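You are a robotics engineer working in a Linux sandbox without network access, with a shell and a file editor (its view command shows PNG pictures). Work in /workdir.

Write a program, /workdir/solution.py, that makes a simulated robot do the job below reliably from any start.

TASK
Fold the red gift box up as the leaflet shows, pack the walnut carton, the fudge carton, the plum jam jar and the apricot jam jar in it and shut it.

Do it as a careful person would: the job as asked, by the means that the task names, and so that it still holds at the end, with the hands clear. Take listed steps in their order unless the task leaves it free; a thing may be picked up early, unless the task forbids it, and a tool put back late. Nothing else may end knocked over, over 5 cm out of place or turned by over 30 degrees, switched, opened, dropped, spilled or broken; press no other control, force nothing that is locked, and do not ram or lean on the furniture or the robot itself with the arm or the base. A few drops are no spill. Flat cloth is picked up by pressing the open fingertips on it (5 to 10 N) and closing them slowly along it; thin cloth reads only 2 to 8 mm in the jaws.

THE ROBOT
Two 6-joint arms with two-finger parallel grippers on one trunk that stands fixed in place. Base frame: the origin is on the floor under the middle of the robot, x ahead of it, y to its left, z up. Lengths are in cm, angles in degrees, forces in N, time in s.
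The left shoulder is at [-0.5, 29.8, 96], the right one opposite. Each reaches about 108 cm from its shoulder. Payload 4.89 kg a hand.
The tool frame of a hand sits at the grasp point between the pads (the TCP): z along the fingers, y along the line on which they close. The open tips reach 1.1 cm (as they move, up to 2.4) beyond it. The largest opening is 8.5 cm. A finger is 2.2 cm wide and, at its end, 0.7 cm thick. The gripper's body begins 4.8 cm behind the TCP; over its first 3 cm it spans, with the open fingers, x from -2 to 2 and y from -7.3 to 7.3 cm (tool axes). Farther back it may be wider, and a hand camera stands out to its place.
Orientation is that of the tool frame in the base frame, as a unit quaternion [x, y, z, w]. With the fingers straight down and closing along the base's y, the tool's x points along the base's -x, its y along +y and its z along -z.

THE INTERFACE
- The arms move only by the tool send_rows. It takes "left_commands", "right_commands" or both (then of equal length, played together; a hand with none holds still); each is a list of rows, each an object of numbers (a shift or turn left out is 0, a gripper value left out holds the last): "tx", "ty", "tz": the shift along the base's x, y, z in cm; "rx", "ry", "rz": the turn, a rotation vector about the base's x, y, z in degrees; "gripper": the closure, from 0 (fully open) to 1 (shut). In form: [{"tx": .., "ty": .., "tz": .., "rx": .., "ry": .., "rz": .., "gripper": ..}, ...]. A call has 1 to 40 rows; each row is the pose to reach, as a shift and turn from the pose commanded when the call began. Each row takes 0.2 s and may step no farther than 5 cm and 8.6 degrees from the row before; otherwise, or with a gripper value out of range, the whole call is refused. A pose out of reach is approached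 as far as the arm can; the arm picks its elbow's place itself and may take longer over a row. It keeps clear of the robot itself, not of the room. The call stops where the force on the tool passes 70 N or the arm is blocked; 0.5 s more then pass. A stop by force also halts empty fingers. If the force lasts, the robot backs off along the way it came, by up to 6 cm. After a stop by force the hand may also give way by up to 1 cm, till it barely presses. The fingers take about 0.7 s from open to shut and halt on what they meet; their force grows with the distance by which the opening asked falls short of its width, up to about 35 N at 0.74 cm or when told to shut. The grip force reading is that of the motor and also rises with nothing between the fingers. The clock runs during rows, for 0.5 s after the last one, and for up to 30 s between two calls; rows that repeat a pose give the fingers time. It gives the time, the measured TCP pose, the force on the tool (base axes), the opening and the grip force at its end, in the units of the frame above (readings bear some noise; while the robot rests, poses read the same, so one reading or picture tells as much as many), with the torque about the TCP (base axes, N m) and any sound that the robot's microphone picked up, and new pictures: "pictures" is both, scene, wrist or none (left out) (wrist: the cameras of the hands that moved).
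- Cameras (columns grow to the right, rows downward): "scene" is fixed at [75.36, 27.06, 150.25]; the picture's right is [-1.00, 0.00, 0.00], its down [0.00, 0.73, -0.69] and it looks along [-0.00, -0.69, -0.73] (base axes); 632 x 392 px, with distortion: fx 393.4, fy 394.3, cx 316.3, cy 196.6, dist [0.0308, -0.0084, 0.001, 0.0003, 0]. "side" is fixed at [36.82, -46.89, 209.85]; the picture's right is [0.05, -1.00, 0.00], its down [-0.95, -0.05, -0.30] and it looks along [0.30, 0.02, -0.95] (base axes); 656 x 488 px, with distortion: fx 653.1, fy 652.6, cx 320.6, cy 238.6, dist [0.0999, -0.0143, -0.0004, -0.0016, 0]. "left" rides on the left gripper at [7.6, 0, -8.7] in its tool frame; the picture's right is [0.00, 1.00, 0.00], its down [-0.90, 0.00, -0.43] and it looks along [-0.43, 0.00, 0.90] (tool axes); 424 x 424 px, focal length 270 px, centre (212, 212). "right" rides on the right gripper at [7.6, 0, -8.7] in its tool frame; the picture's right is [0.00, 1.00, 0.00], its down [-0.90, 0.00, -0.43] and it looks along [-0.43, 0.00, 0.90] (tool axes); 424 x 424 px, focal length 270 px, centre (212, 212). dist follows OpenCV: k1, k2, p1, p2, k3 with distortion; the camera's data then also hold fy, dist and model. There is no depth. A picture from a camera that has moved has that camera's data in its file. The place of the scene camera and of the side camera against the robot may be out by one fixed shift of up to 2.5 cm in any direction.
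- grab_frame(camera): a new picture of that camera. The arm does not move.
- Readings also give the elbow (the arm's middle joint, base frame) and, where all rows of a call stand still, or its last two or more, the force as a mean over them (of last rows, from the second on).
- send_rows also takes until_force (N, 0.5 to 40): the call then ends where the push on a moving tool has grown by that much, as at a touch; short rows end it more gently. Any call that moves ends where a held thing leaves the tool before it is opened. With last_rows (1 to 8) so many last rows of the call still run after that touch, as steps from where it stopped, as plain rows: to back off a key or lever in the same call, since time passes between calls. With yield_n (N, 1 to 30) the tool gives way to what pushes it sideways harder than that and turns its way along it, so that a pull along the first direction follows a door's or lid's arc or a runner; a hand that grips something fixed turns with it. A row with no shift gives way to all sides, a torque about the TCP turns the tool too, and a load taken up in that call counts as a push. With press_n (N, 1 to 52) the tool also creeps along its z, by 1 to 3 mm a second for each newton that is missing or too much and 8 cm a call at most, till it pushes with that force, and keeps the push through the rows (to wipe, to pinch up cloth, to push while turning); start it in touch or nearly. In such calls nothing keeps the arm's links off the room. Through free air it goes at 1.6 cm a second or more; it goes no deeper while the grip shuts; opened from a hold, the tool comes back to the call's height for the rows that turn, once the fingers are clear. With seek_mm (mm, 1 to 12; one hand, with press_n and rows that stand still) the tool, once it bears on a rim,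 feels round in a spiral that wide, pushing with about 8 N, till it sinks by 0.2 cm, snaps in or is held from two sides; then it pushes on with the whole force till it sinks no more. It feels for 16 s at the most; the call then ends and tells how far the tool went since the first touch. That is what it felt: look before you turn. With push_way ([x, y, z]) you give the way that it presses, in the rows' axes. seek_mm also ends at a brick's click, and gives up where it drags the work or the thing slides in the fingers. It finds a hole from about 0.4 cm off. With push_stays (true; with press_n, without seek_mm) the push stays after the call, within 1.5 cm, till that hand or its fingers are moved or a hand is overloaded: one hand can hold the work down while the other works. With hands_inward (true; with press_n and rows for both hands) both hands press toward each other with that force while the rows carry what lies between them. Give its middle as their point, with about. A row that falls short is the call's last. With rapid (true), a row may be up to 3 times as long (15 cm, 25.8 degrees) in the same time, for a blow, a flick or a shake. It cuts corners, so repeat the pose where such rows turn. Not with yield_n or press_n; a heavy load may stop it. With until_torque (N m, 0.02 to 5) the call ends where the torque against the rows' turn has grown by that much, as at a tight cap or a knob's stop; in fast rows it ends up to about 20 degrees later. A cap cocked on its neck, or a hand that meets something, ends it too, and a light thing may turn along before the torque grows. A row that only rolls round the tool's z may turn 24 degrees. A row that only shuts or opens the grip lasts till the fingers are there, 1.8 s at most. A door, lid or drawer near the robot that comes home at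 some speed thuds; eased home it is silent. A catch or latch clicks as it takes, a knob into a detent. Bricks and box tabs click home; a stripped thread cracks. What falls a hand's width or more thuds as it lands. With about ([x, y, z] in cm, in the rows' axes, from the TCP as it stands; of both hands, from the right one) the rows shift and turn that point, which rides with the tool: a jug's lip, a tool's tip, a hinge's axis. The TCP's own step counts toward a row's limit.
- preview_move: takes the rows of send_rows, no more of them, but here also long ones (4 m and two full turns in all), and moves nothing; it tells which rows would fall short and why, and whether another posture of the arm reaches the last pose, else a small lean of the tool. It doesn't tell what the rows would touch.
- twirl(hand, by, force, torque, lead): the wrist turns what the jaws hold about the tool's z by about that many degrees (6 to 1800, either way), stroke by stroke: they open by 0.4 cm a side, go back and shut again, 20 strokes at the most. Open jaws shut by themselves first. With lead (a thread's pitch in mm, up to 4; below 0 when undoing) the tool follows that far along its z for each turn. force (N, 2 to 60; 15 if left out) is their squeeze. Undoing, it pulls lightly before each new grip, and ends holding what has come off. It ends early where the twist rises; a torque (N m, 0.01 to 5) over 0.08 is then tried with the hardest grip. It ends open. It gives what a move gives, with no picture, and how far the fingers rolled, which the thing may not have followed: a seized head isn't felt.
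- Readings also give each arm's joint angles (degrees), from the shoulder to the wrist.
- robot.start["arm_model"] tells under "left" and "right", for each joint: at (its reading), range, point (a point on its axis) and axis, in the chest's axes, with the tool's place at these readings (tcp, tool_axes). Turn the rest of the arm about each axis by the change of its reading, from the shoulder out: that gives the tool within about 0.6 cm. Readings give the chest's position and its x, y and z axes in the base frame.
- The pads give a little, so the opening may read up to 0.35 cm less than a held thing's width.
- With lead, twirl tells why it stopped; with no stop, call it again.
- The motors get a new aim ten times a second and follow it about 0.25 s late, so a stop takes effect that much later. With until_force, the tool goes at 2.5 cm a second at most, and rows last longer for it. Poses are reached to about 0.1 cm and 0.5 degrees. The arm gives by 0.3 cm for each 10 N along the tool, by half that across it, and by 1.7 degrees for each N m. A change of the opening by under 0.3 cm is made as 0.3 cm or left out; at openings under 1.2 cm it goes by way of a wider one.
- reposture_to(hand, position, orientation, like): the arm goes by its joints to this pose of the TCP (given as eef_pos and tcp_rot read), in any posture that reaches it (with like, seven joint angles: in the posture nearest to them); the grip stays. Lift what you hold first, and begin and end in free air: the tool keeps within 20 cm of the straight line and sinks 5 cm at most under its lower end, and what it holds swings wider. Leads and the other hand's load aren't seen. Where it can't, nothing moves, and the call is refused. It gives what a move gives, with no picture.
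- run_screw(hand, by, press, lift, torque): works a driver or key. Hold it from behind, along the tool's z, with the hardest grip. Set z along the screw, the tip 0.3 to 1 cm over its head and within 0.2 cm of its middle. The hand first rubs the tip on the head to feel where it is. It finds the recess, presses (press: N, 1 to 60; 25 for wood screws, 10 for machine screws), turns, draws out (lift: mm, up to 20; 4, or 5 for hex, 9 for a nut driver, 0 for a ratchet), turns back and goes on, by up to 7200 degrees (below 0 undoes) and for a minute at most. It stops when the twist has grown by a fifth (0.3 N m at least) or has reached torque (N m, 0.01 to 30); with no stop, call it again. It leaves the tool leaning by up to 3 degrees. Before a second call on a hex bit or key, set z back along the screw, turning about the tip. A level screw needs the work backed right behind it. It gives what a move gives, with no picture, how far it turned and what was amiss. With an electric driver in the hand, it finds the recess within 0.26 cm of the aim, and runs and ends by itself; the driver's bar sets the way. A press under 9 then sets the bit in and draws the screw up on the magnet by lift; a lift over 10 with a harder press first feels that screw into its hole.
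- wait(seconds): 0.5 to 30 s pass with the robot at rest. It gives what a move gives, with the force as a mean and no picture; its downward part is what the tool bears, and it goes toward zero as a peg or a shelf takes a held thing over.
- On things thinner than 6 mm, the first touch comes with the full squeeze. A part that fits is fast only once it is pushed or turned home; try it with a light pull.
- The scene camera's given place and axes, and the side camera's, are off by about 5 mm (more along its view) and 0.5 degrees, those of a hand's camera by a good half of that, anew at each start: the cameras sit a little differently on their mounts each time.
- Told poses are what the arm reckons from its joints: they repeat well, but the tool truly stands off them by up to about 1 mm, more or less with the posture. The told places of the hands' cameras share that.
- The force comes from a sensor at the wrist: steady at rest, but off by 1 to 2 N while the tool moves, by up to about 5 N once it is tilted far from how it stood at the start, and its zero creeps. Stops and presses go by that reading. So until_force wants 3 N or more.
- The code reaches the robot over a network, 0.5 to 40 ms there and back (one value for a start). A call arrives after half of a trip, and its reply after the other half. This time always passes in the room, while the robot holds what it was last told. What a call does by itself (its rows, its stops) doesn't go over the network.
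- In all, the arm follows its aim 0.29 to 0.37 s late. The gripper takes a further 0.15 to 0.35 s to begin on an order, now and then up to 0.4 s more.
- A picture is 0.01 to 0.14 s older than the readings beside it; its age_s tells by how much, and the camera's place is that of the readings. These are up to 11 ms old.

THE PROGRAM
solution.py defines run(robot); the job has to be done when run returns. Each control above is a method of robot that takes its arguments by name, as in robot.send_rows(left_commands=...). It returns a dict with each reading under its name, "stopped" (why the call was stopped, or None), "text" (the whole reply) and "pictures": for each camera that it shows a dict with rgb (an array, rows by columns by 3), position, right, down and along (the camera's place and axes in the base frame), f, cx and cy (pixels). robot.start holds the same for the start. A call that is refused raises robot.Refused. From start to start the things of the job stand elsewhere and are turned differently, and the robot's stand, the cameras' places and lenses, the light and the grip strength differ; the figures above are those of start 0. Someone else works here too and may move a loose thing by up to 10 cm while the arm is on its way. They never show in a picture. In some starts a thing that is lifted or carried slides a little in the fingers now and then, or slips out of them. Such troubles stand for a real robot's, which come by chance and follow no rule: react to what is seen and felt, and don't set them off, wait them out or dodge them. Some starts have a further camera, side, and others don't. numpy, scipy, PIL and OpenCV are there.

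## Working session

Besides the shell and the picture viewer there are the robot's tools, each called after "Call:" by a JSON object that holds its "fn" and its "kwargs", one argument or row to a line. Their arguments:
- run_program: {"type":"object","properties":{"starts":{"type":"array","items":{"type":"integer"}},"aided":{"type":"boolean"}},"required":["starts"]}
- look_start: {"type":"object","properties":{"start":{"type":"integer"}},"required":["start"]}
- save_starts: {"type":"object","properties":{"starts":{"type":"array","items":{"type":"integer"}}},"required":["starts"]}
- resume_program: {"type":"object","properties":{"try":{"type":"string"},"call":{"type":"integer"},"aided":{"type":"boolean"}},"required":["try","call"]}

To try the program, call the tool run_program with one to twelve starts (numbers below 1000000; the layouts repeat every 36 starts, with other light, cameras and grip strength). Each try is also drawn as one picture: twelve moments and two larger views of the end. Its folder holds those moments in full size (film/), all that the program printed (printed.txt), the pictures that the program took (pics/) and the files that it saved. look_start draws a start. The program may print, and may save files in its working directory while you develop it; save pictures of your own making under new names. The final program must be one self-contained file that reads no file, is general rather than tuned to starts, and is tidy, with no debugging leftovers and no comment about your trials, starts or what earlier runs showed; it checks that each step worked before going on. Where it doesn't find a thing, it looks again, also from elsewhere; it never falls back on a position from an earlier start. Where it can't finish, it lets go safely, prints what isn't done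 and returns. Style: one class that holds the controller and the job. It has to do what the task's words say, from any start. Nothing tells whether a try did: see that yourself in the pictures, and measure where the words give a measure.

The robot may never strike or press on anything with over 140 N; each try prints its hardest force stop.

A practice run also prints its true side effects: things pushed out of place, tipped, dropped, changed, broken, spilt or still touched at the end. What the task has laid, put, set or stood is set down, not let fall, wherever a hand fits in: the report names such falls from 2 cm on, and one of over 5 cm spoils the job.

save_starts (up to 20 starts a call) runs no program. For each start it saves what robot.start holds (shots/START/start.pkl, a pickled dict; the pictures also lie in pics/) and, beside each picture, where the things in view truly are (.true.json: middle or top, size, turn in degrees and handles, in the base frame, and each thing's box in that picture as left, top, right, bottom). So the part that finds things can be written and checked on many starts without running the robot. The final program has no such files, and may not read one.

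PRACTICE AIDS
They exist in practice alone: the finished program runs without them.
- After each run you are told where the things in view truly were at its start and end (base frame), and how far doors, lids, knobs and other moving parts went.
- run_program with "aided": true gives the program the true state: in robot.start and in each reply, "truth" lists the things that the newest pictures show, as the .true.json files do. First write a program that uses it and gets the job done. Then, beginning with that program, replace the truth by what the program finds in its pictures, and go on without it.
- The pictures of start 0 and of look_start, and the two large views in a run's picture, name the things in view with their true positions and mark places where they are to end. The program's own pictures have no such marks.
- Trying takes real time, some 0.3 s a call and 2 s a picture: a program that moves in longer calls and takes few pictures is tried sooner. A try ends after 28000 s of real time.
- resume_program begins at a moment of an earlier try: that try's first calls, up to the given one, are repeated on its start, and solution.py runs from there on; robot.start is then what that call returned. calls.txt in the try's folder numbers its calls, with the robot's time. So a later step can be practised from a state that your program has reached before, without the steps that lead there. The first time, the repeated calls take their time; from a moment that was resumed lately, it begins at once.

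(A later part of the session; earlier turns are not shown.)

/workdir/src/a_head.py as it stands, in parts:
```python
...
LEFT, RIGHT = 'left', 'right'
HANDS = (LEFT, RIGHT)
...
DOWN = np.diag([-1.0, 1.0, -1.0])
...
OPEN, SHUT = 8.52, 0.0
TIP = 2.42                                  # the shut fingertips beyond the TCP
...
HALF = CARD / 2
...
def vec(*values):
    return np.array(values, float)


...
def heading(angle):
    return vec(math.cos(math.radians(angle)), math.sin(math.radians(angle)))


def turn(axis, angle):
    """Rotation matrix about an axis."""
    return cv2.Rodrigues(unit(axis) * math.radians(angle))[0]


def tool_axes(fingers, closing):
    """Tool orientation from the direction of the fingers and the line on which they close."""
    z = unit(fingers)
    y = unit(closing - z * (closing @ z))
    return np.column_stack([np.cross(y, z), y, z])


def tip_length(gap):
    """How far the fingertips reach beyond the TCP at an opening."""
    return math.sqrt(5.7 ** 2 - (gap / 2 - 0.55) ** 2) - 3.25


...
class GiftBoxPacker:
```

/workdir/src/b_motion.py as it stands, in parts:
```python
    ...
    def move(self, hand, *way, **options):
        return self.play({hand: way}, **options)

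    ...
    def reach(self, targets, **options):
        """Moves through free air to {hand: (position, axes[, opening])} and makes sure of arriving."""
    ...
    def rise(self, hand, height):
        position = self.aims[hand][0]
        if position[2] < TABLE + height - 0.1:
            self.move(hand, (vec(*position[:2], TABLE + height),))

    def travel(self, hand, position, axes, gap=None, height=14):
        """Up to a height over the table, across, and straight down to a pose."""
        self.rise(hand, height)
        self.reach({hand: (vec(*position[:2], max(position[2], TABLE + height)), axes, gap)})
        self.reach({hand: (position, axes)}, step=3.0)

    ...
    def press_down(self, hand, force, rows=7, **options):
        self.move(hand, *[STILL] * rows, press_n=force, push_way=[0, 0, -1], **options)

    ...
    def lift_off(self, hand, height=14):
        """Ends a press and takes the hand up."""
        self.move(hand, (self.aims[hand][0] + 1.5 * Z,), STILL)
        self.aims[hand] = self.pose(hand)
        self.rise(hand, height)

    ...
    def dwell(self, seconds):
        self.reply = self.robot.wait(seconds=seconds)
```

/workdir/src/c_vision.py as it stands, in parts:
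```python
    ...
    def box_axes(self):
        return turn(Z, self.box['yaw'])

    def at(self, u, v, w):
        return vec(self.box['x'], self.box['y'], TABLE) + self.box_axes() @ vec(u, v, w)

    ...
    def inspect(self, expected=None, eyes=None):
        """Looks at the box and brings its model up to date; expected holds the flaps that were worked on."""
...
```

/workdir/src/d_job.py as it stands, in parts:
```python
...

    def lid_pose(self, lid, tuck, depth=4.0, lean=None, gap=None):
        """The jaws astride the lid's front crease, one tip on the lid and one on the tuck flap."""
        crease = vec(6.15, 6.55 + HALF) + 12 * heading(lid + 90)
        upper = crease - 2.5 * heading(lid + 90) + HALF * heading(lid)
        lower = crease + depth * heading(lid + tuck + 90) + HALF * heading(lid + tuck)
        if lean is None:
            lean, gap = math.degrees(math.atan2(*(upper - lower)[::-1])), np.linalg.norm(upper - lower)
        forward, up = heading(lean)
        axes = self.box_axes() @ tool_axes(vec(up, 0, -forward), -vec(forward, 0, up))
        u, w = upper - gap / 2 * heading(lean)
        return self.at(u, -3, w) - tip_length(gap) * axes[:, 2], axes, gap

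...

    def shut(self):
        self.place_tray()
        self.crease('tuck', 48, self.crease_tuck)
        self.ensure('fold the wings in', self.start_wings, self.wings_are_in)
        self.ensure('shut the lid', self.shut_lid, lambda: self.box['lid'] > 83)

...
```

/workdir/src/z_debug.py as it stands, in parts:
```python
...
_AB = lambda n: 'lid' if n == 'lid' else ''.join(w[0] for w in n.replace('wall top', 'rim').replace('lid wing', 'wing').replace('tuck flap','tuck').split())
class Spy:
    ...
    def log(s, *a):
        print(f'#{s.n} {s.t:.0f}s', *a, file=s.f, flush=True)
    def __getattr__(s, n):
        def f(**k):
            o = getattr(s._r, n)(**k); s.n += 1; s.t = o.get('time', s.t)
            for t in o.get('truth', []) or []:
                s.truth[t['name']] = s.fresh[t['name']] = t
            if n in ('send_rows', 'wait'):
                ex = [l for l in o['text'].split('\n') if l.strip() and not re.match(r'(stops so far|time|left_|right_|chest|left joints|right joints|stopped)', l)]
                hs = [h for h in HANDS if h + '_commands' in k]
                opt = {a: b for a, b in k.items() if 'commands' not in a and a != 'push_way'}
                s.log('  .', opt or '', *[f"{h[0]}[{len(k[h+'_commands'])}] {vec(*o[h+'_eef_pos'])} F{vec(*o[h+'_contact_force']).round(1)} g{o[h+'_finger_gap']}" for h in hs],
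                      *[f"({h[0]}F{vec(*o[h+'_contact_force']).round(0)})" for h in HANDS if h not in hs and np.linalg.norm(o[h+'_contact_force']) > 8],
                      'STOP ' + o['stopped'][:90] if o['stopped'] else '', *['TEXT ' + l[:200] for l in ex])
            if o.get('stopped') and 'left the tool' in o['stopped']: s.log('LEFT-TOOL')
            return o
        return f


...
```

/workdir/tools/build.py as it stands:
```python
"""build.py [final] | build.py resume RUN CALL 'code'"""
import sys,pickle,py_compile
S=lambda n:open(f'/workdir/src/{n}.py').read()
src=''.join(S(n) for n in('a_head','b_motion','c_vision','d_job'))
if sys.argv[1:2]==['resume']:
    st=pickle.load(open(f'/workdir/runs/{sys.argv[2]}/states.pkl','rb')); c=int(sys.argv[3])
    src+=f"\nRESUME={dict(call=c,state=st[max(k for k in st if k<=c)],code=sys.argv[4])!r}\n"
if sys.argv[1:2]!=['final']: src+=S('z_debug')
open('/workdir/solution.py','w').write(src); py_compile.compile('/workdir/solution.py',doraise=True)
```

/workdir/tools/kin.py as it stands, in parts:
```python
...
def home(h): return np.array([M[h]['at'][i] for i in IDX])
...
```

View /workdir/view/a.png

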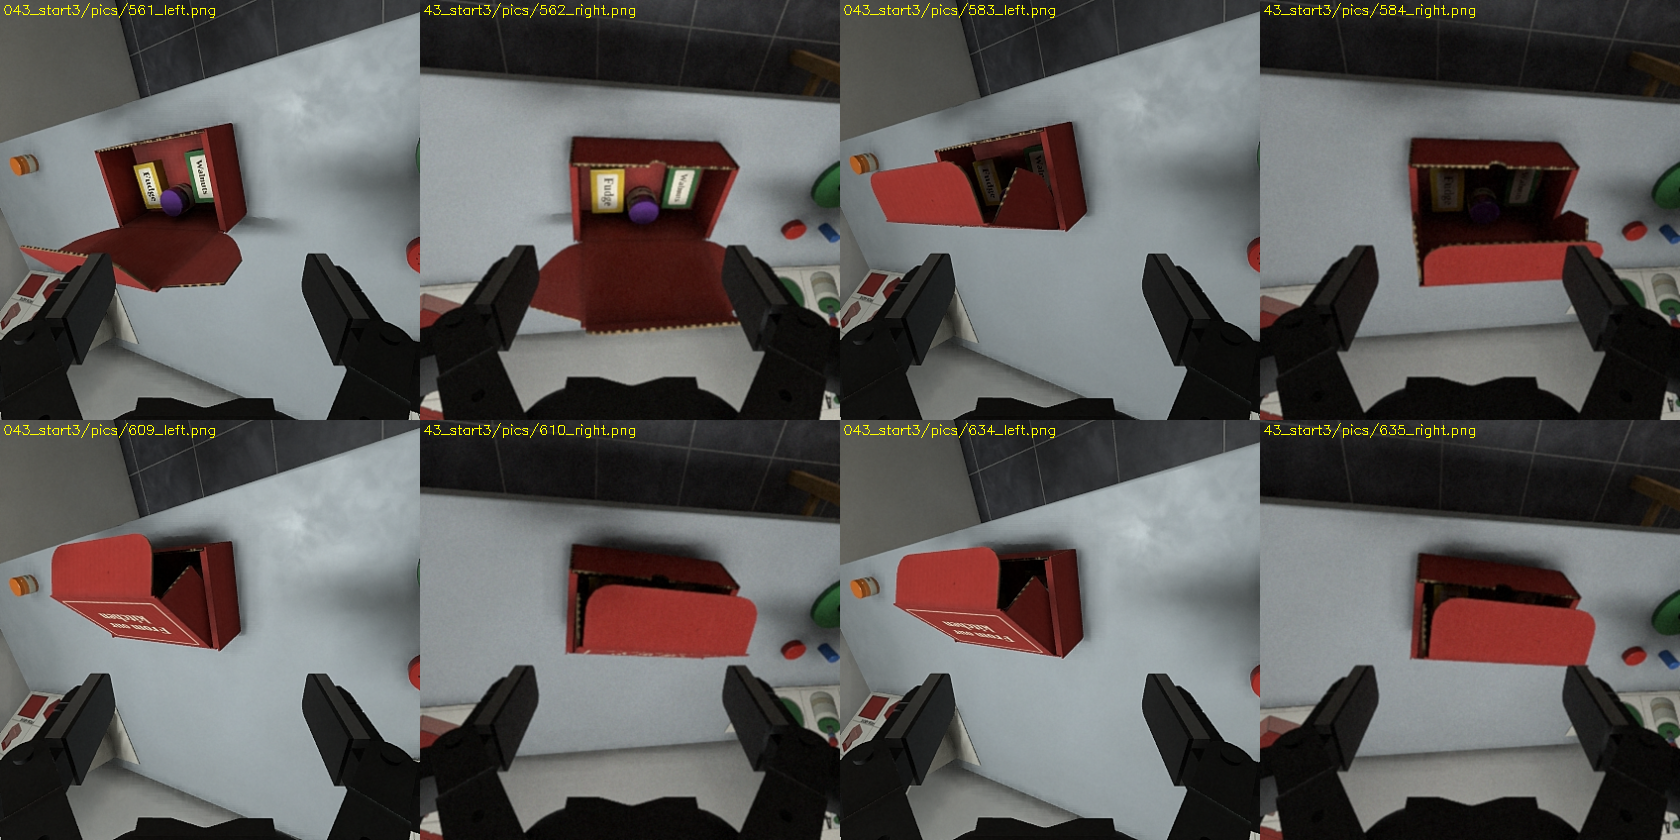

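```bash
cd /workdir; grep -n 'def anchor' -A48 dev/job.py | cut -c1-220; sed -n '/#30 /,$p' runs/034_start0/printed.txt | cut -c1-200 | head -30;  awk '/> shut_lid/{f++} f==3' runs/043_start3/log.txt | grep '   \. ' | head -14 | cut -c1-160
```

```text
193:    def anchor(s,tilt=20):
194-        R=s.A@rx(-tilt)@rz(-90)@DOWN
195-        p=s.B(-3.5,10.4,7.1)-TIP*R[:,2]
196-        s.over(L_,s.B(-6,16,16),R,1.0,z=90); s.mv(L_,p+Z*2,quiet=True); s.mv(L_,p,quiet=True)
197-        s.path(L_,[(None,None)]*8,press_n=30,push_way=[0,0,-1],push_stays=True)
198-    def crease_tuck(s):
199-        h=R_
200-        def P(a,sink=0):
201-            lean=a*0.24; R=s.A@ry(-lean)@DOWN
202-            return s.on('tf',30.7,-3,bw=90,lid=0,tf=a)-(TIP-sink)*R[:,2],R
203-        p,R=P(0); s.over(h,p+Z*1.0,R,1.0,z=p[2]+2)
204-        s.path(h,[(p-Z*0.6,R)],until_force=3,step=.4); print('top',s.pos(h)-p)
205-        s.path(h,[P(8,.25),P(16,.25),P(24,.2),P(32,.1)],step=.6); s.see('side','scene',tag='tuck begun')
206-        s.path(h,[P(a) for a in range(40,105,8)]); s.see('side','scene',tag='tuck held'); s.r.wait(seconds=7)
207-        s.path(h,[P(a) for a in (90,75,60)]+[P(60,-4)],quiet=True); s.see('side','scene',tag='tuck free')
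208-    def vee(s,th,ph,a=2.5,b=4.0,lean=None,gap=None):
209-        D=lambda x:V(-np.sin(np.radians(x)),np.cos(np.radians(x)))
210-        S=V(6.15,6.685)+12*D(th); U=S-a*D(th)+TH*D(th-90); W=S+b*D(th+ph)+TH*D(th+ph-90)
211-        if lean is None: lean=np.degrees(np.arctan2(*(U-W)[::-1])); gap=np.linalg.norm(U-W)
212-        e=V(np.cos(np.radians(lean)),np.sin(np.radians(lean))); m=U-gap/2*e
213-        R=s.A@frame(V(e[1],0,-e[0]),-V(e[0],0,e[1]))
214-        return s.B(m[0],-3,m[1])-ext(gap)*R[:,2],R,clo(gap)
215-    def shut(s):
216-        h=R_; Vv=s.vee
217-        p,R,g=Vv(25,60,2.0,lean=0,gap=8.4); s.over(h,p,R,g,z=100)
218-        if s.path(h,[Vv(t,60,2.0,lean=0,gap=8.4) for t in (30,40,50)],until_force=12)['stopped']: return
219-        s.see('side','scene',tag='50')
220-        s.path(h,[Vv(*x) for x in ((50,55),(51,65),(52,75),(53,85),(54,95),(55,102),(56,108))],turn=4,until_force=20); s.see('side','scene',tag='folded')
221-        s.path(h,[Vv(*x) for x in ((60,108),(64,108,2.5,3.6),(68,106,2.5,3.0))],turn=3,until_force=15); s.see('side','scene',tag='entered')
222-        s.path(h,[Vv(t,90,2.5,lean=20,gap=g) for t,g in ((68,6),(68,7),(75,7),(82,7),(89,7))],turn=4,until_force=20); s.see('side','scene',tag='shut')
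223-        s.r.wait(seconds=8); s.up(h,90); s.see('side','scene',tag='free')
#573 997s   .  l[12] [69.43 -8.68 96.02] F[1.7 1.1 1.9] g0.0 
#574 998s   .  l[4] [69.4  -8.64 88.32] F[1.4 1.2 2. ] g0.0 
#575 1000s   .  l[4] [ 69.16 -11.27  83.39] F[1.5 1.4 2. ] g0.0 
#576 1002s   . {'press_n': 30, 'push_stays': True} l[8] [ 69.16 -11.24  82.86] F[-5.4  3.  28.7] g0.0 
#577 1004s   .  r[1] [ 59.24 -28.93 101.04] F[0.  0.6 0. ] g8.53 (lF[-5.  3. 29.]) 
#578 1007s   .  r[12] [ 69.53 -25.53 101.04] F[0.5 0.4 0.4] g8.53 (lF[-5.  4. 28.]) 
#579 1009s   .  r[5] [ 69.49 -25.58  90.49] F[0.5 0.8 0.7] g8.53 (lF[-5.  3. 29.]) 
#580 1011s   . {'until_force': 18} r[3] [ 66.31 -25.3   88.12] F[1.8 0.  0.7] g8.53 (lF[-4.  3. 28.]) 
#581 1015s   . {'until_force': 18} r[15] [ 66.71 -25.35  86.74] F[-3.7  0.2  1.6] g4.2 (lF[-3.  3. 30.]) 
#582 1017s   . {'until_force': 18} r[5] [ 66.27 -25.27  86.06] F[ 4.8  1.4 15.9] g3.85 (lF[-3.  3. 30.]) 
#583 1020s   . {'until_force': 18} r[9] [ 64.26 -25.12  81.56] F[-1.1  0.6  5.8] g7.08 (lF[-2.  3. 30.]) 
#584 1028s   . {'seconds': 8} (lF[-2.  3. 30.]) 
#585 1030s   .  r[3] [ 64.26 -25.12  92.01] F[-0.7  0.1 -0.3] g7.0 (lF[-2.  3. 30.]) 
#586 1031s   .  l[2] [ 69.18 -11.23  82.92] F[2.6 2.  3.3] g0.0 
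```

```bash
cd /workdir; python3 - <<'EOF'
p='src/z_debug.py'; s=open(p).read()
s=s.replace("""    def __getattr__(s, n):""","""    def peek(s, tag='', cams=('scene', 'side')):
        s.fresh = {}
        for c in cams:
            if c in s.start['pictures'] or c in HANDS or c == 'scene': s.grab_frame(camera=c)
        b = s.fresh.get('red gift box') or s.fresh.get('red gift box inside')
        s.log('PEEK', tag, (b['centre'], b['yaw'] + 90, b.get('tilt')) if b else '', *[f"{_AB(n[13:])}={t['now']:.0f}" for n, t in sorted(s.fresh.items()) if n.startswith('red') and 'now' in t])
    def __getattr__(s, n):""")
open(p,'w').write(s)
EOF
cat > /tmp/exp.py <<'EOF'
self=g
axes = self.box_axes() @ turn(X, -20) @ turn(Z, -90) @ DOWN
self.travel(LEFT, self.at(-3.5, 13, 12) - TIP * axes[:, 2], axes, SHUT, 22)
self.reach({LEFT: (self.at(-3.5, 10.4, 7.1) - TIP * axes[:, 2], axes)}, step=2.0)
self.press_down(LEFT, 30, rows=8, push_stays=True)
r.peek('anchor')
self.travel(RIGHT, *self.lid_pose(25, 60, lean=0, gap=8.4), 27)
r.peek('over')
self.move(RIGHT,*[self.lid_pose(a, 60, lean=0, gap=8.4) for a in (30, 40, 50)],until_force=18); r.peek('50')
for k,a in enumerate((55, 65, 75, 85, 95, 102, 108)):
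    p=self.lid_pose(50+k,a); self.move(RIGHT,p,twist=4,until_force=18); r.peek(f'{50+k} {a} gap {p[2]:.2f}')
for x in ((60,108),(64,108,3.6),(68,106,3.0)):
    p=self.lid_pose(*x); self.move(RIGHT,p,twist=3,until_force=18); r.peek(f'{x} gap {p[2]:.2f}')
EOF
python3 tools/build.py resume 043_start3 523 "$(cat /tmp/exp.py)"; grep -B1 -A1 'SEE' runs/034_start0/printed.txt | grep -v SEE | cut -c1-200 | tail -14
```

```text
--
#6 t=495.1 r: p=[ 72.19 -26.55 100.78] err=[-0.02 -0.    0.71] F=[-0.8 -0.1 13.8] gap=0.0  
#9 t=497.7 r: p=[ 68.78 -26.5   93.6 ] err=[-0.07 -0.01  0.17] F=[-0.4  1.6  2.2] gap=0.0  
#18 t=517.2 l: p=[ 76.01 -10.05  90.03] err=[0.03 0.04 0.02] F=[-0.3  1.8  0.3] gap=0.28 r: p=[ 75.49 -37.13  89.98] err=[-0.02 -0.01 -0.03] F=[1.2 0.9 1.2] gap=0.28  
#19 t=520.5 l: p=[ 71.1  -15.28  90.07] err=[-0.    0.05  0.06] F=[ 0.9 -0.7  0.8] gap=0.28 r: p=[ 70.83 -31.74  90.04] err=[ 0.01 -0.02  0.03] F=[ 1.3  3.4 -0.5] gap=0.32  
#22 t=525.3 l: p=[ 65.75 -15.2   83.44] err=[-0.    0.04  0.07] F=[ 2.6 -1.2  2.2] gap=0.28 r: p=[ 65.48 -31.65  83.41] err=[ 0.01 -0.02  0.04] F=[ 3.8  4.6 -0.8] gap=0.32  
#26 t=535.3 l: p=[ 59.43 -12.48  84.43] err=[ 2.35 -2.89 -0.36] F=[ 0.9 -0.5 -1.6] gap=1.68 r: p=[ 61.07 -32.02  84.14] err=[ 4.47  4.94 -0.65] F=[ 3.3  5.4 -2. ] gap=1.68  right hand out of reach, ap
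  SHORT left [63.98 -7.4  90.  ] [ 66.36 -10.29  89.57] [25.7, 41.8, 0.0, 73.7, 124.2, 71.7, -63.9] 
--
#34 t=553.9 r: p=[ 64.13 -26.38  88.29] err=[ 0.11  0.02 -0.05] F=[ 1.6 -0.7  2.3] gap=8.44  
#37 t=558.8 r: p=[ 65.04 -26.43  86.62] err=[-0.03 -0.01 -0.02] F=[-1.7  3.1  2.1] gap=4.24  
#40 t=561.3 r: p=[ 64.29 -26.42  85.14] err=[-0.03 -0.02  0.01] F=[-0.6  2.8  2.4] gap=3.64  
#43 t=564.7 r: p=[ 62.64 -26.35  81.29] err=[ 0.08  0.02 -0.03] F=[1.8 0.9 3.2] gap=7.08  
  SNAP 1 r None bw=91 fw=89 liw=91 llw=89 low=90 lwt=89 lid=88 rfe=90 riw=90 rlw=89 row=90 rwt=89 tf=92
```

Call:
{"fn": "resume_program", "kwargs": {
  "try": "043_start3",
  "call": 523,
  "aided": true
}}

```text
start 3: the program ran to its end; ended at 931 s after 31 calls; force stops 0; side effects: gift lid is still touched; gift flap is still touched; gift left side is still touched; gift left roll is still touched; picture: runs/044_start3/film.png
truly, at the start (base frame, cm): red gift box middle [80.0, -30.9, 74.1], turned -91.0 degrees; walnut carton middle [101.9, -11.8, 75.1], turned -87.0 degrees; red gift box inside top [80.4, -30.9, 74.3], turned -91.0 degrees; fudge carton middle [91.0, -53.1, 75.1], turned -90.0 degrees; plum jam jar middle [70.9, -0.2, 76.0], turned -69.0 degrees; apricot jam jar middle [73.4, -59.3, 76.0], turned -103.0 degrees; jar lid middle [72.5, 12.0, 75.3], turned 0.0 degrees; airlock cap middle [83.5, 8.5, 74.8], turned 0.0 degrees; red gift box left inner wall middle [80.2, -10.5, 74.1], turned to 0.0 degrees (shut 90.0, open 0.0); airlock float middle [83.5, 15.5, 75.7], turned 0.0 degrees; red gift box right front ear middle [70.6, -43.0, 74.1], turned to -0.0 degrees (shut 90.0, open 0.0); red gift box left front ear middle [70.8, -18.5, 74.1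], turned to -0.0 degrees (shut 90.0, open 0.0); red gift box left wall top middle [80.1, -14.1, 74.1], turned to 0.0 degrees (shut 90.0, open 0.0); sauerkraut jar middle [77.5, 27.0, 80.2], turned -90.0 degrees; red gift box front wall middle [70.6, -30.8, 74.1], turned to 0.0 degrees (shut 90.0, open 0.0); red gift box left outer wall middle [80.1, -17.7, 74.1], turned to 0.0 degrees (shut 90.0, open 0.0)
truly, at the end (base frame, cm): red gift box middle [71.8, -22.5, 74.1], turned -96.0 degrees; walnut carton middle [71.9, -17.2, 75.4], turned -95.0 degrees; red gift box inside top [72.2, -22.5, 74.3], turned -96.0 degrees; fudge carton middle [71.8, -27.8, 75.4], turned -93.0 degrees; plum jam jar middle [74.9, -22.8, 76.3], turned -105.0 degrees; apricot jam jar middle [66.8, -64.7, 76.0], turned -112.0 degrees; red gift box tuck flap middle [67.7, -22.1, 85.6], turned to 111.2 degrees (shut 90.0, open 0.0); red gift box left lid wing middle [72.4, -13.8, 82.7], turned to 88.5 degrees (shut 90.0, open 0.0); red gift box left wall top middle [72.7, -13.1, 80.7], turned to 94.3 degrees (shut 90.0, open 0.0); red gift box lid middle [73.2, -22.6, 84.6], turned to 49.2 degrees (shut 90.0, open 0.0); red gift box left outer wall middle [72.8, -12.7, 77.5], turned to 90.0 degrees (shut 90.0, open 0.0); red gift box left inner wall middle [72.7, -13.4, 77.4], turned to 85.7 degrees (shut 90.0, open 0.0); red gift box right lid wing middle [70.7, -31.2, 82.7], turned to 88.2 degrees (shut 90.0, open 0.0); red gift box right wall top middle [70.9, -32.0, 80.8], turned to 88.7 degrees (shut 90.0, open 0.0); red gift box front wall middle [65.7, -21.9, 77.4], turned to 90.2 degrees (shut 90.0, open 0.0); red gift box right front ear middle [67.5, -31.6, 77.3], turned to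 89.5 degrees (shut 90.0, open 0.0)
truly, parts that move: red gift box left inner wall turns from 90 (shut) to 0 (open) degrees: 0 at the start, 0 to 86.4 on the way, 85.7 at the end; red gift box right front ear turns from 90 (shut) to 0 (open) degrees: -0 at the start, -0 to 89.5 on the way, 89.5 at the end; red gift box left front ear turns from 90 (shut) to 0 (open) degrees: -0 at the start, -0 to -0 on the way, -0 at the end; red gift box left wall top turns from 90 (shut) to 0 (open) degrees: 0 at the start, 0 to 94.5 on the way, 94.3 at the end; red gift box front wall turns from 90 (shut) to 0 (open) degrees: 0 at the start, 0 to 90.2 on the way, 90.2 at the end; red gift box left outer wall turns from 90 (shut) to 0 (open) degrees: 0 at the start, 0 to 90.4 on the way, 90 at the end; red gift box right lid wing turns from 90 (shut) to 0 (open) degrees: -0.3 at the start, -0.3 to 96.5 on the way, 88.2 at the end; red gift box left lid wing turns from 90 (shut) to 0 (open) degrees: -1.4 at the start, -1.4 to 95.8 on the way, 88.5 at the end
```

```bash
cd /workdir; cut -c1-200 runs/044_start3/log.txt | sed "s/{'until_force': 18}//"
```

```text
#524 903s   .  l[11] [69.03 -8.43 96.04] F[0.8 1.3 2. ] g0.0 
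#525 904s   .  l[4] [69.03 -8.45 88.23] F[1.1 0.7 2.5] g0.0 
#526 906s   .  l[4] [ 69.08 -11.01  83.37] F[1.2 0.9 2.5] g0.0 
#527 908s   . {'press_n': 30, 'push_stays': True} l[8] [ 69.06 -11.08  82.83] F[-5.2  5.1 29.7] g0.0 
#528 908s PEEK anchor ([72.8, -22.1, 74.1], 1.0, 0) bw=91 fw=90 liw=86 lw=85 low=90 lr=93 lid=26 rw=83 rr=89 t=60
#529 910s   .  r[1] [ 60.41 -28.34 101.03] F[-0.4  1.3  0. ] g8.53 (lF[-5.  5. 29.]) 
#530 913s   .  r[12] [ 70.86 -25.22 101.  ] F[1.1 0.8 0.8] g8.53 (lF[-6.  4. 30.]) 
#531 914s   .  r[5] [ 70.87 -25.28  90.45] F[0.9 0.8 0.6] g8.53 (lF[-6.  4. 30.]) 
#532 914s PEEK over ([72.8, -22.1, 74.1], 1.0, 0) fw=90 liw=86 lw=84 low=90 lr=93 lid=26 riw=91 rw=83 rr=89 t=60
#533 917s   .  r[3] [ 67.63 -25.26  88.1 ] F[3.1 2.1 2.1] g8.53 (lF[-3.  4. 29.]) 
#534 917s PEEK 50 ([72.3, -22.4, 74.1], -3.0, 0) fw=90 liw=86 lw=88 low=90 lr=94 lid=44 riw=91 rw=88 rr=89 t=60
#535 918s   .  r[2] [ 69.33 -25.42  89.61] F[ 6.  -2.3  9.4] g7.75 (lF[-3.  3. 29.]) 
#536 918s PEEK 50 55 gap 5.93 ([72.3, -22.4, 74.1], -3.0, 0) fw=90 liw=86 lw=87 low=90 lr=94 lid=34 riw=91 rw=87 rr=89 t=72
#537 919s   .  r[2] [ 69.06 -25.42  89.18] F[ 7.4 -1.7  8.7] g7.4 (lF[-3.  4. 29.]) 
#538 919s PEEK 51 65 gap 5.68 ([72.2, -22.4, 74.1], -3.0, 0) fw=90 liw=86 lw=87 low=90 lr=94 lid=35 riw=91 rw=87 rr=89 t=81
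#539 920s   .  r[2] [ 68.9  -25.4   88.67] F[ 6.3 -2.3  8.8] g7.05 (lF[-3.  4. 29.]) 
#540 920s PEEK 52 75 gap 5.40 ([72.1, -22.4, 74.1], -4.0, 0) fw=90 liw=86 lw=87 low=90 lr=94 lid=36 riw=91 rw=87 rr=89 t=90
#541 922s   .  r[2] [ 68.65 -25.39  88.14] F[ 6.2 -1.   6.7] g6.72 (lF[-3.  4. 29.]) 
#542 922s PEEK 53 85 gap 5.08 ([72.1, -22.4, 74.1], -4.0, 0) fw=90 liw=86 lw=88 low=90 lr=94 lid=38 riw=91 rw=88 rr=89 t=97
#543 924s   .  r[3] [ 68.55 -25.41  87.76] F[ 4.8 -1.8  7.7] g6.33 (lF[-3.  4. 29.]) 
#544 924s PEEK 54 95 gap 4.72 ([71.9, -22.5, 74.1], -5.0, 0) fw=90 liw=86 lw=88 low=90 lr=94 lid=39 riw=91 rw=88 rr=89 t=106
#545 926s   .  r[2] [ 68.4  -25.43  87.35] F[ 5.  -1.6  6.4] g6.05 (lF[-3.  4. 29.]) 
#546 926s PEEK 55 102 gap 4.46 ([71.9, -22.5, 74.1], -5.0, 0) fw=90 liw=86 lw=88 low=90 lr=94 lid=41 riw=91 rw=88 rr=89 t=111
#547 927s   .  r[2] [ 68.33 -25.43  87.03] F[ 3.9 -3.9  6.2] g5.8 (lF[-3.  4. 30.]) 
#548 927s PEEK 56 108 gap 4.22 ([71.9, -22.5, 74.1], -5.0, 0) fw=90 liw=86 lw=88 low=90 lr=94 lid=42 riw=91 rw=88 rr=89 t=116
#549 929s   .  r[2] [ 67.92 -25.39  86.4 ] F[ 3.9 -2.1  8.2] g5.72 (lF[-3.  4. 29.]) 
#550 929s PEEK (60, 108) gap 4.22 ([71.8, -22.5, 74.1], -5.0, 0) fw=90 liw=86 lw=88 low=90 lr=94 lid=46 riw=91 rw=88 rr=89 t=118
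#551 930s   .  r[1] [ 67.67 -25.37  86.09] F[ 3.  -2.5 10.7] g5.75 (lF[-2.  4. 29.]) 
#552 930s PEEK (64, 108, 3.6) gap 3.91 ([71.8, -22.5, 74.1], -6.0, 0) fw=90 liw=86 lw=88 low=90 lr=94 lid=48 riw=91 rw=88 rr=89 t=116
#553 931s   .  r[2] [ 67.43 -25.35  85.92] F[-1.4 -0.8 15.5] g6.0 (lF[-2.  4. 28.]) 
#554 931s PEEK (68, 106, 3.0) gap 3.55 ([71.8, -22.5, 74.1], -6.0, 0) fw=90 liw=86 lw=88 low=90 lr=94 lid=49 riw=91 rw=88 rr=89 t=111
```

```bash
cd /workdir; python3 - <<'EOF'
p='src/d_job.py'; s=open(p).read()
old=s[s.index("    def lid_pose(self"):s.index("    def shut(self):")]
new='''    def lid_pose(self, lid, tuck, lean=None, gap=None):
        """The jaws astride the lid's front crease, one tip on the lid and one on the tuck flap."""
        crease = vec(6.15, 6.55 + HALF) + 12 * heading(lid + 90)
        upper = crease - 2.5 * heading(lid + 90) + HALF * heading(lid)
        lower = crease + 3.8 * heading(lid + tuck + 90) + HALF * heading(lid + tuck)
        if lean is None:
            lean, gap = math.degrees(math.atan2(*(upper - lower)[::-1])), np.linalg.norm(upper - lower)
        forward, up = heading(lean)
        axes = self.box_axes() @ tool_axes(vec(up, 0, -forward), -vec(forward, 0, up))
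        u, w = upper - gap / 2 * heading(lean)
        return self.at(u, -1, w) - tip_length(gap) * axes[:, 2], axes, gap

    def hold_tray(self):
        """Both fingertips of the left hand press on the left rim, so that the box can neither slide nor turn."""
        axes = self.box_axes() @ turn(X, -20) @ turn(Z, -90) @ DOWN
        self.travel(LEFT, self.at(-1, 13, 12) - tip_length(7) * axes[:, 2], axes, 7, 22)
        self.reach({LEFT: (self.at(-1, 10.4, 7.1) - tip_length(7) * axes[:, 2], axes)}, step=2.0)
        self.press_down(LEFT, 40, rows=8, push_stays=True)

    def shut_lid(self):
        """Curls the tuck flap in behind the front wall and presses the lid home."""
        self.hold_tray()
        lid, tuck = min(self.box['lid'] - 5, 48), min(self.box['tuck'] - 5, 60)
        position, axes, gap = self.lid_pose(lid, tuck)
        self.travel(RIGHT, position - 2 * axes[:, 2], axes, gap, 27)
        curl = [(lid, tuck), (lid + 5, tuck + 5), *np.linspace((lid + 8, tuck + 10), (54, 80), 5),
                (54, 90), (54, 100), (54, 107), (54, 113), (54, 113), (57, 113), (60, 113), (63, 112), (66, 110)]
        press = [(66, 5), (67, 6), (68, 7), (75, 7), (82, 7), (90, 7)]
        for way in ([self.lid_pose(*angles) for angles in curl], [self.lid_pose(a, 90, 20, gap) for a, gap in press]):
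            if self.move(RIGHT, *way, twist=3.0, until_force=20):
                raise RuntimeError('the lid caught on the way')
        self.dwell(8)
        self.rise(RIGHT, 18)
        self.lift_off(LEFT, 18)
        self.inspect({'lid': 88, 'tuck': 92})

'''
s=s.replace(old,new)
open(p,'w').write(s)
EOF
cat > /tmp/exp.py <<'EOF'
self=g
self.hold_tray()
r.peek('anchor')
lid, tuck = min(self.box['lid'] - 5, 48), min(self.box['tuck'] - 5, 60)
position, axes, gap = self.lid_pose(lid, tuck)
self.travel(RIGHT, position - 2 * axes[:, 2], axes, gap, 27)
curl = [(lid, tuck), (lid + 5, tuck + 5), *np.linspace((lid + 8, tuck + 10), (54, 80), 5),(54, 90), (54, 100), (54, 107), (54, 113), (54, 113), (57, 113), (60, 113), (63, 112), (66, 110)]
for part in (curl[:2],curl[2:7],curl[7:12],curl[12:14],curl[14:]):
    w=[self.lid_pose(*x) for x in part]; self.move(RIGHT,*w,twist=3,until_force=20); r.peek(f'{part[-1]} gap {w[-1][2]:.2f}')
for part in ([(66, 5), (67, 6), (68, 7)],[(75, 7), (82, 7), (90, 7)]):
    self.move(RIGHT,*[self.lid_pose(a, 90, 20, gap) for a, gap in part],twist=3,until_force=20); r.peek(f'{part[-1]}')
self.dwell(8)
self.rise(RIGHT, 18)
self.lift_off(LEFT, 18)
self.inspect({'lid': 88, 'tuck': 92})
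EOF
python3 tools/build.py resume 043_start3 523 "$(cat /tmp/exp.py)"
```

```text
(no output)
```

Call:
{"fn": "resume_program", "kwargs": {
  "try": "043_start3",
  "call": 523,
  "aided": true
}}

```text
start 3: the program crashed; ended at 916 s after 9 calls; force stops 0; side effects: gift left side is still touched; gift left roll is still touched; picture: runs/045_start3/film.png
truly, at the start (base frame, cm): red gift box middle [80.0, -30.9, 74.1], turned -91.0 degrees; walnut carton middle [101.9, -11.8, 75.1], turned -87.0 degrees; red gift box inside top [80.4, -30.9, 74.3], turned -91.0 degrees; fudge carton middle [91.0, -53.1, 75.1], turned -90.0 degrees; plum jam jar middle [70.9, -0.2, 76.0], turned -69.0 degrees; apricot jam jar middle [73.4, -59.3, 76.0], turned -103.0 degrees; jar lid middle [72.5, 12.0, 75.3], turned 0.0 degrees; airlock cap middle [83.5, 8.5, 74.8], turned 0.0 degrees; red gift box left inner wall middle [80.2, -10.5, 74.1], turned to 0.0 degrees (shut 90.0, open 0.0); airlock float middle [83.5, 15.5, 75.7], turned 0.0 degrees; red gift box right front ear middle [70.6, -43.0, 74.1], turned to -0.0 degrees (shut 90.0, open 0.0); red gift box left front ear middle [70.8, -18.5, 74.1], turned to -0.0 degrees (shut 90.0, open 0.0); red gift box left wall top middle [80.1, -14.1, 74.1], turned to 0.0 degrees (shut 90.0, open 0.0); sauerkraut jar middle [77.5, 27.0, 80.2], turned -90.0 degrees; red gift box front wall middle [70.6, -30.8, 74.1], turned to 0.0 degrees (shut 90.0, open 0.0); red gift box left outer wall middle [80.1, -17.7, 74.1], turned to 0.0 degrees (shut 90.0, open 0.0)
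truly, at the end (base frame, cm): red gift box middle [72.8, -22.1, 74.1], turned -89.0 degrees; walnut carton middle [72.4, -16.9, 75.4], turned -89.0 degrees; red gift box inside top [73.2, -22.1, 74.3], turned -89.0 degrees; fudge carton middle [73.3, -27.4, 75.4], turned -87.0 degrees; plum jam jar middle [75.9, -22.1, 76.3], turned -99.0 degrees; apricot jam jar middle [66.8, -64.7, 76.0], turned -112.0 degrees; red gift box left wall top middle [72.7, -12.7, 80.7], turned to 93.0 degrees (shut 90.0, open 0.0); red gift box left lid wing middle [73.8, -13.2, 85.1], turned to 83.6 degrees (shut 90.0, open 0.0); red gift box left outer wall middle [72.7, -12.3, 77.5], turned to 90.1 degrees (shut 90.0, open 0.0); red gift box left inner wall middle [72.7, -13.0, 77.5], turned to 86.4 degrees (shut 90.0, open 0.0); red gift box tuck flap middle [70.5, -22.2, 91.6], turned to 60.0 degrees (shut 90.0, open 0.0); red gift box lid middle [76.2, -22.1, 86.1], turned to 25.5 degrees (shut 90.0, open 0.0); red gift box front wall middle [66.7, -22.2, 77.4], turned to 90.2 degrees (shut 90.0, open 0.0); red gift box back wall middle [78.9, -22.1, 77.5], turned to 91.0 degrees (shut 90.0, open 0.0); red gift box right lid wing middle [74.0, -31.1, 85.1], turned to 83.1 degrees (shut 90.0, open 0.0); red gift box right wall top middle [72.9, -31.7, 80.8], turned to 88.7 degrees (shut 90.0, open 0.0)
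truly, parts that move: red gift box left inner wall turns from 90 (shut) to 0 (open) degrees: 0 at the start, 0 to 86.4 on the way, 86.4 at the end; red gift box right front ear turns from 90 (shut) to 0 (open) degrees: -0 at the start, -0 to 89.5 on the way, 89.5 at the end; red gift box left front ear turns from 90 (shut) to 0 (open) degrees: -0 at the start, -0 to -0 on the way, -0 at the end; red gift box left wall top turns from 90 (shut) to 0 (open) degrees: 0 at the start, 0 to 93 on the way, 93 at the end; red gift box front wall turns from 90 (shut) to 0 (open) degrees: 0 at the start, 0 to 90.2 on the way, 90.2 at the end; red gift box left outer wall turns from 90 (shut) to 0 (open) degrees: 0 at the start, 0 to 90.1 on the way, 90.1 at the end; red gift box tuck flap turns from 90 (shut) to 0 (open) degrees: 60 at the start, 60 to 60 on the way, 60 at the end; red gift box left lid wing turns from 90 (shut) to 0 (open) degrees: 82.8 at the start, 82.8 to 84 on the way, 83.6 at the end
Traceback (most recent call last):
  File "solution.py", line 1216, in run
    r.n = RESUME['call']; vars(g).update(pickle.loads(RESUME['state'])); exec(RESUME['code'], {**globals(), 'g': g, 'r': r})
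                                                                         ~~~~^^^^^^^^^^^^^^^^^^^^^^^^^^^^^^^^^^^^^^^^^^^^^^^
  File "<string>", line 6, in <module>
  File "solution.py", line 232, in travel
    self.reach({hand: (vec(*position[:2], max(position[2], TABLE + height)), axes, gap)})
    ~~~~~~~~~~^^^^^^^^^^^^^^^^^^^^^^^^^^^^^^^^^^^^^^^^^^^^^^^^^^^^^^^^^^^^^^^^^^^^^^^^^^^
  File "solution.py", line 220, in reach
    self.play({hand: [target, STILL] for hand, target in late.items()})
    ~~~~~~~~~^^^^^^^^^^^^^^^^^^^^^^^^^^^^^^^^^^^^^^^^^^^^^^^^^^^^^^^^^^
  File "solution.py", line 189, in play
    raise RuntimeError('a pose was out of reach')
RuntimeError: a pose was out of reach
```

```bash
cd /workdir; cut -c1-200 runs/045_start3/log.txt | sed "s/{'until_force': 20}//"
```

```text
#524 903s   .  l[11] [71.57 -8.71 96.02] F[1.3 1.  2. ] g7.05 
#525 904s   .  l[4] [71.57 -8.74 87.5 ] F[1.3 0.8 2.8] g7.05 
#526 906s   .  l[4] [ 71.54 -11.34  82.56] F[1.6 0.7 2.4] g7.05 
#527 908s   . {'press_n': 40, 'push_stays': True} l[8] [ 71.78 -11.36  82.01] F[-3.6  3.4 40.2] g7.33 
#528 908s PEEK anchor ([72.8, -22.1, 74.1], 1.0, 0) bw=91 fw=90 liw=86 lw=84 low=90 lr=93 lid=26 rw=83 rr=89 t=60
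#529 910s   .  r[1] [ 60.38 -28.33 101.  ] F[-0.1  1.  -0.1] g8.53 (lF[-3.  3. 41.]) 
#530 914s   .  r[13] [ 75.03 -23.18 100.96] F[2.3 0.8 1.1] g5.85 (lF[-3.  4. 39.]) 
#531 916s   .  r[3] [ 75.03 -23.18 100.96] F[2.4 1.  1.1] g5.85 (lF[-3.  4. 39.]) 
#532 916s   .  r[2] [ 75.03 -23.18 100.96] F[2.2 0.8 1.1] g5.85 (lF[-3.  4. 39.])  TEXT right hand out of reach, approached as far as the arm can: row 1 (row 1: joint 3 at its end (1 is at the shoulde
```

```bash
cd /workdir; python3 - <<'EOF'
p='src/d_job.py'; s=open(p).read()
old=s[s.index("        lid, tuck = min(self.box['lid'] - 5"):s.index("        self.dwell(8)\n        self.rise(RIGHT, 18)")]
new='''        lid = min(self.box['lid'] - 5, 50)
        self.travel(RIGHT, *self.lid_pose(lid, 60, 0, 8.4), 27)
        lower = [self.lid_pose(a, 60, 0, 8.4) for a in np.linspace(lid, 54, 5)]
        meet = [self.lid_pose(54, 60, 0, gap) for gap in np.repeat(np.linspace(8.4, 5.7, 9), 2)]
        curl = [self.lid_pose(54, a) for a in (62, 70, 80, 90, 100, 107, 113, 113)]
        enter = [self.lid_pose(*angles) for angles in ((57, 113), (60, 113), (63, 112), (66, 110))]
        press = [self.lid_pose(a, 90, 20, gap) for a, gap in ((66, 5), (67, 6), (68, 7), (75, 7), (82, 7), (90, 7))]
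        for way in (lower, meet, curl, enter, press):
            if self.move(RIGHT, *way, twist=3.0, until_force=20):
                raise RuntimeError('the lid caught on the way')
'''
s=s.replace(old,new)
open(p,'w').write(s)
EOF
cat > /tmp/exp.py <<'EOF'
mv=g.move
def move(hand,*w,**k):
    o=mv(hand,*w,**k)
    if k.get('until_force')==20: r.peek(f'gap {w[-1][2]:.2f}')
    return o
g.move=move
g.shut_lid()
EOF
python3 tools/build.py resume 043_start3 523 "$(cat /tmp/exp.py)"
```

```text
(no output)
```

Call:
{"fn": "resume_program", "kwargs": {
  "try": "043_start3",
  "call": 523,
  "aided": true
}}

```text
start 3: the program crashed; ended at 900 s after 0 calls; force stops 0; side effects: none; picture: runs/046_start3/film.png
truly, at the start (base frame, cm): red gift box middle [80.0, -30.9, 74.1], turned -91.0 degrees; walnut carton middle [101.9, -11.8, 75.1], turned -87.0 degrees; red gift box inside top [80.4, -30.9, 74.3], turned -91.0 degrees; fudge carton middle [91.0, -53.1, 75.1], turned -90.0 degrees; plum jam jar middle [70.9, -0.2, 76.0], turned -69.0 degrees; apricot jam jar middle [73.4, -59.3, 76.0], turned -103.0 degrees; jar lid middle [72.5, 12.0, 75.3], turned 0.0 degrees; airlock cap middle [83.5, 8.5, 74.8], turned 0.0 degrees; red gift box left inner wall middle [80.2, -10.5, 74.1], turned to 0.0 degrees (shut 90.0, open 0.0); airlock float middle [83.5, 15.5, 75.7], turned 0.0 degrees; red gift box right front ear middle [70.6, -43.0, 74.1], turned to -0.0 degrees (shut 90.0, open 0.0); red gift box left front ear middle [70.8, -18.5, 74.1], turned to -0.0 degrees (shut 90.0, open 0.0); red gift box left wall top middle [80.1, -14.1, 74.1], turned to 0.0 degrees (shut 90.0, open 0.0); sauerkraut jar middle [77.5, 27.0, 80.2],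 turned -90.0 degrees; red gift box front wall middle [70.6, -30.8, 74.1], turned to 0.0 degrees (shut 90.0, open 0.0); red gift box left outer wall middle [80.1, -17.7, 74.1], turned to 0.0 degrees (shut 90.0, open 0.0)
truly, at the end (base frame, cm): red gift box middle [72.8, -22.1, 74.1], turned -89.0 degrees; walnut carton middle [72.3, -16.9, 75.4], turned -89.0 degrees; red gift box inside top [73.2, -22.1, 74.3], turned -89.0 degrees; fudge carton middle [73.3, -27.4, 75.4], turned -87.0 degrees; plum jam jar middle [75.8, -22.1, 76.3], turned -99.0 degrees; apricot jam jar middle [66.8, -64.7, 76.0], turned -112.0 degrees; red gift box tuck flap middle [70.4, -22.2, 91.5], turned to 60.0 degrees (shut 90.0, open 0.0); red gift box left lid wing middle [73.7, -13.1, 85.0], turned to 82.8 degrees (shut 90.0, open 0.0); red gift box right lid wing middle [74.0, -31.1, 85.0], turned to 83.5 degrees (shut 90.0, open 0.0); red gift box left wall top middle [72.7, -12.6, 80.7], turned to 93.0 degrees (shut 90.0, open 0.0); red gift box lid middle [76.1, -22.1, 86.1], turned to 26.0 degrees (shut 90.0, open 0.0); red gift box right wall top middle [72.9, -31.6, 80.8], turned to 88.8 degrees (shut 90.0, open 0.0); red gift box front wall middle [66.6, -22.2, 77.4], turned to 90.2 degrees (shut 90.0, open 0.0); red gift box left outer wall middle [72.7, -12.3, 77.5], turned to 89.6 degrees (shut 90.0, open 0.0); red gift box right front ear middle [69.5, -31.7, 77.3], turned to 89.5 degrees (shut 90.0, open 0.0); red gift box left inner wall middle [72.7, -13.0, 77.5], turned to 86.4 degrees (shut 90.0, open 0.0)
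truly, parts that move: red gift box left inner wall turns from 90 (shut) to 0 (open) degrees: 0 at the start, 0 to 86.4 on the way, 86.4 at the end; red gift box right front ear turns from 90 (shut) to 0 (open) degrees: -0 at the start, -0 to 89.5 on the way, 89.5 at the end; red gift box left front ear turns from 90 (shut) to 0 (open) degrees: -0 at the start, -0 to -0 on the way, -0 at the end; red gift box left wall top turns from 90 (shut) to 0 (open) degrees: 0 at the start, 0 to 93 on the way, 93 at the end; red gift box front wall turns from 90 (shut) to 0 (open) degrees: 0 at the start, 0 to 90.2 on the way, 90.2 at the end; red gift box left outer wall turns from 90 (shut) to 0 (open) degrees: 0 at the start, 0 to 89.6 on the way, 89.6 at the end; red gift box tuck flap turns from 90 (shut) to 0 (open) degrees: 60 at the start, 60 to 60 on the way, 60 at the end; red gift box left lid wing turns from 90 (shut) to 0 (open) degrees: 82.8 at the start, 82.8 to 82.8 on the way, 82.8 at the end
Traceback (most recent call last):
  File "solution.py", line 1217, in run
    r.n = RESUME['call']; vars(g).update(pickle.loads(RESUME['state'])); exec(RESUME['code'], {**globals(), 'g': g, 'r': r})
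                                                                         ~~~~^^^^^^^^^^^^^^^^^^^^^^^^^^^^^^^^^^^^^^^^^^^^^^^
  File "<string>", line 7, in <module>
  File "solution.py", line 1187, in f
    r.states[r.n] = pickle.dumps({x: getattr(self, x) for x in vars(self) if x not in ('robot', 'reply', 'aims')}); pickle.dump(r.states, open('states.pkl', 'wb'))
                    ~~~~~~~~~~~~^^^^^^^^^^^^^^^^^^^^^^^^^^^^^^^^^^^^^^^^^^^^^^^^^^^^^^^^^^^^^^^^^^^^^^^^^^^^^^^^^^
_pickle.PicklingError: Can't pickle <function move at 0x7f22bfb5bce0>: import of module '<run_path>' failed
```

```bash
cd /workdir; cut -c1-200 runs/046_start3/log.txt | sed "s/{'until_force': 20}//"
```

```text
#523 0s > shut_lid
```

```bash
cd /workdir; cat > /tmp/exp.py <<'EOF'
mv=GiftBoxPacker.move
def move(self,hand,*w,**k):
    o=mv(self,hand,*w,**k)
    if k.get('until_force')==20: r.peek(f'gap {w[-1][2]:.2f}')
    return o
GiftBoxPacker.move=move
g.shut_lid()
EOF
python3 tools/build.py resume 043_start3 523 "$(cat /tmp/exp.py)"
```

```text
(no output)
```

Call:
{"fn": "resume_program", "kwargs": {
  "try": "043_start3",
  "call": 523,
  "aided": true
}}

```text
start 3: the program ran to its end; ended at 954 s after 29 calls; force stops 0; side effects: none; picture: runs/047_start3/film.png
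truly, at the start (base frame, cm): red gift box middle [80.0, -30.9, 74.1], turned -91.0 degrees; walnut carton middle [101.9, -11.8, 75.1], turned -87.0 degrees; red gift box inside top [80.4, -30.9, 74.3], turned -91.0 degrees; fudge carton middle [91.0, -53.1, 75.1], turned -90.0 degrees; plum jam jar middle [70.9, -0.2, 76.0], turned -69.0 degrees; apricot jam jar middle [73.4, -59.3, 76.0], turned -103.0 degrees; jar lid middle [72.5, 12.0, 75.3], turned 0.0 degrees; airlock cap middle [83.5, 8.5, 74.8], turned 0.0 degrees; red gift box left inner wall middle [80.2, -10.5, 74.1], turned to 0.0 degrees (shut 90.0, open 0.0); airlock float middle [83.5, 15.5, 75.7], turned 0.0 degrees; red gift box right front ear middle [70.6, -43.0, 74.1], turned to -0.0 degrees (shut 90.0, open 0.0); red gift box left front ear middle [70.8, -18.5, 74.1], turned to -0.0 degrees (shut 90.0, open 0.0); red gift box left wall top middle [80.1, -14.1, 74.1], turned to 0.0 degrees (shut 90.0, open 0.0); sauerkraut jar middle [77.5, 27.0, 80.2], turned -90.0 degrees; red gift box front wall middle [70.6, -30.8, 74.1], turned to 0.0 degrees (shut 90.0, open 0.0); red gift box left outer wall middle [80.1, -17.7, 74.1], turned to 0.0 degrees (shut 90.0, open 0.0)
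truly, at the end (base frame, cm): red gift box middle [72.5, -22.4, 74.1], turned -92.0 degrees; walnut carton middle [72.3, -17.1, 75.4], turned -91.0 degrees; fudge carton middle [72.8, -27.6, 75.4], turned -89.0 degrees; apricot jam jar middle [66.8, -64.7, 76.0], turned -112.0 degrees; red gift box left wall top middle [72.8, -12.9, 80.7], turned to 94.6 degrees (shut 90.0, open 0.0); red gift box right wall top middle [72.2, -31.9, 80.8], turned to 88.7 degrees (shut 90.0, open 0.0); red gift box lid middle [72.5, -22.4, 80.8], turned to 88.2 degrees (shut 90.0, open 0.0); red gift box tuck flap middle [66.6, -22.2, 77.9], turned to 91.4 degrees (shut 90.0, open 0.0); red gift box left lid wing middle [72.7, -13.6, 78.4], turned to 88.1 degrees (shut 90.0, open 0.0); red gift box front wall middle [66.3, -22.2, 77.4], turned to 89.2 degrees (shut 90.0, open 0.0); red gift box left outer wall middle [72.8, -12.5, 77.5], turned to 89.6 degrees (shut 90.0, open 0.0); red gift box left inner wall middle [72.8, -13.2, 77.4], turned to 85.7 degrees (shut 90.0, open 0.0); red gift box right lid wing middle [72.2, -31.1, 78.4], turned to 89.0 degrees (shut 90.0, open 0.0); red gift box right inner wall middle [72.2, -31.5, 77.5], turned to 90.6 degrees (shut 90.0, open 0.0); red gift box right outer wall middle [72.2, -32.2, 77.5], turned to 89.6 degrees (shut 90.0, open 0.0); jar lid middle [72.7, 12.0, 75.3], turned 0.0 degrees
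truly, parts that move: red gift box left inner wall turns from 90 (shut) to 0 (open) degrees: 0 at the start, 0 to 86.4 on the way, 85.7 at the end; red gift box right front ear turns from 90 (shut) to 0 (open) degrees: -0 at the start, -0 to 89.5 on the way, 89.5 at the end; red gift box left front ear turns from 90 (shut) to 0 (open) degrees: -0 at the start, -0 to -0 on the way, -0 at the end; red gift box left wall top turns from 90 (shut) to 0 (open) degrees: 0 at the start, 0 to 94.7 on the way, 94.6 at the end; red gift box front wall turns from 90 (shut) to 0 (open) degrees: 0 at the start, 0 to 90.2 on the way, 89.2 at the end; red gift box left outer wall turns from 90 (shut) to 0 (open) degrees: 0 at the start, 0 to 90.2 on the way, 89.6 at the end; red gift box tuck flap turns from 90 (shut) to 0 (open) degrees: 60 at the start, 59.9 to 114.1 on the way, 91.4 at the end; red gift box left lid wing turns from 90 (shut) to 0 (open) degrees: 82.8 at the start, 82.8 to 88.3 on the way, 88.1 at the end
```

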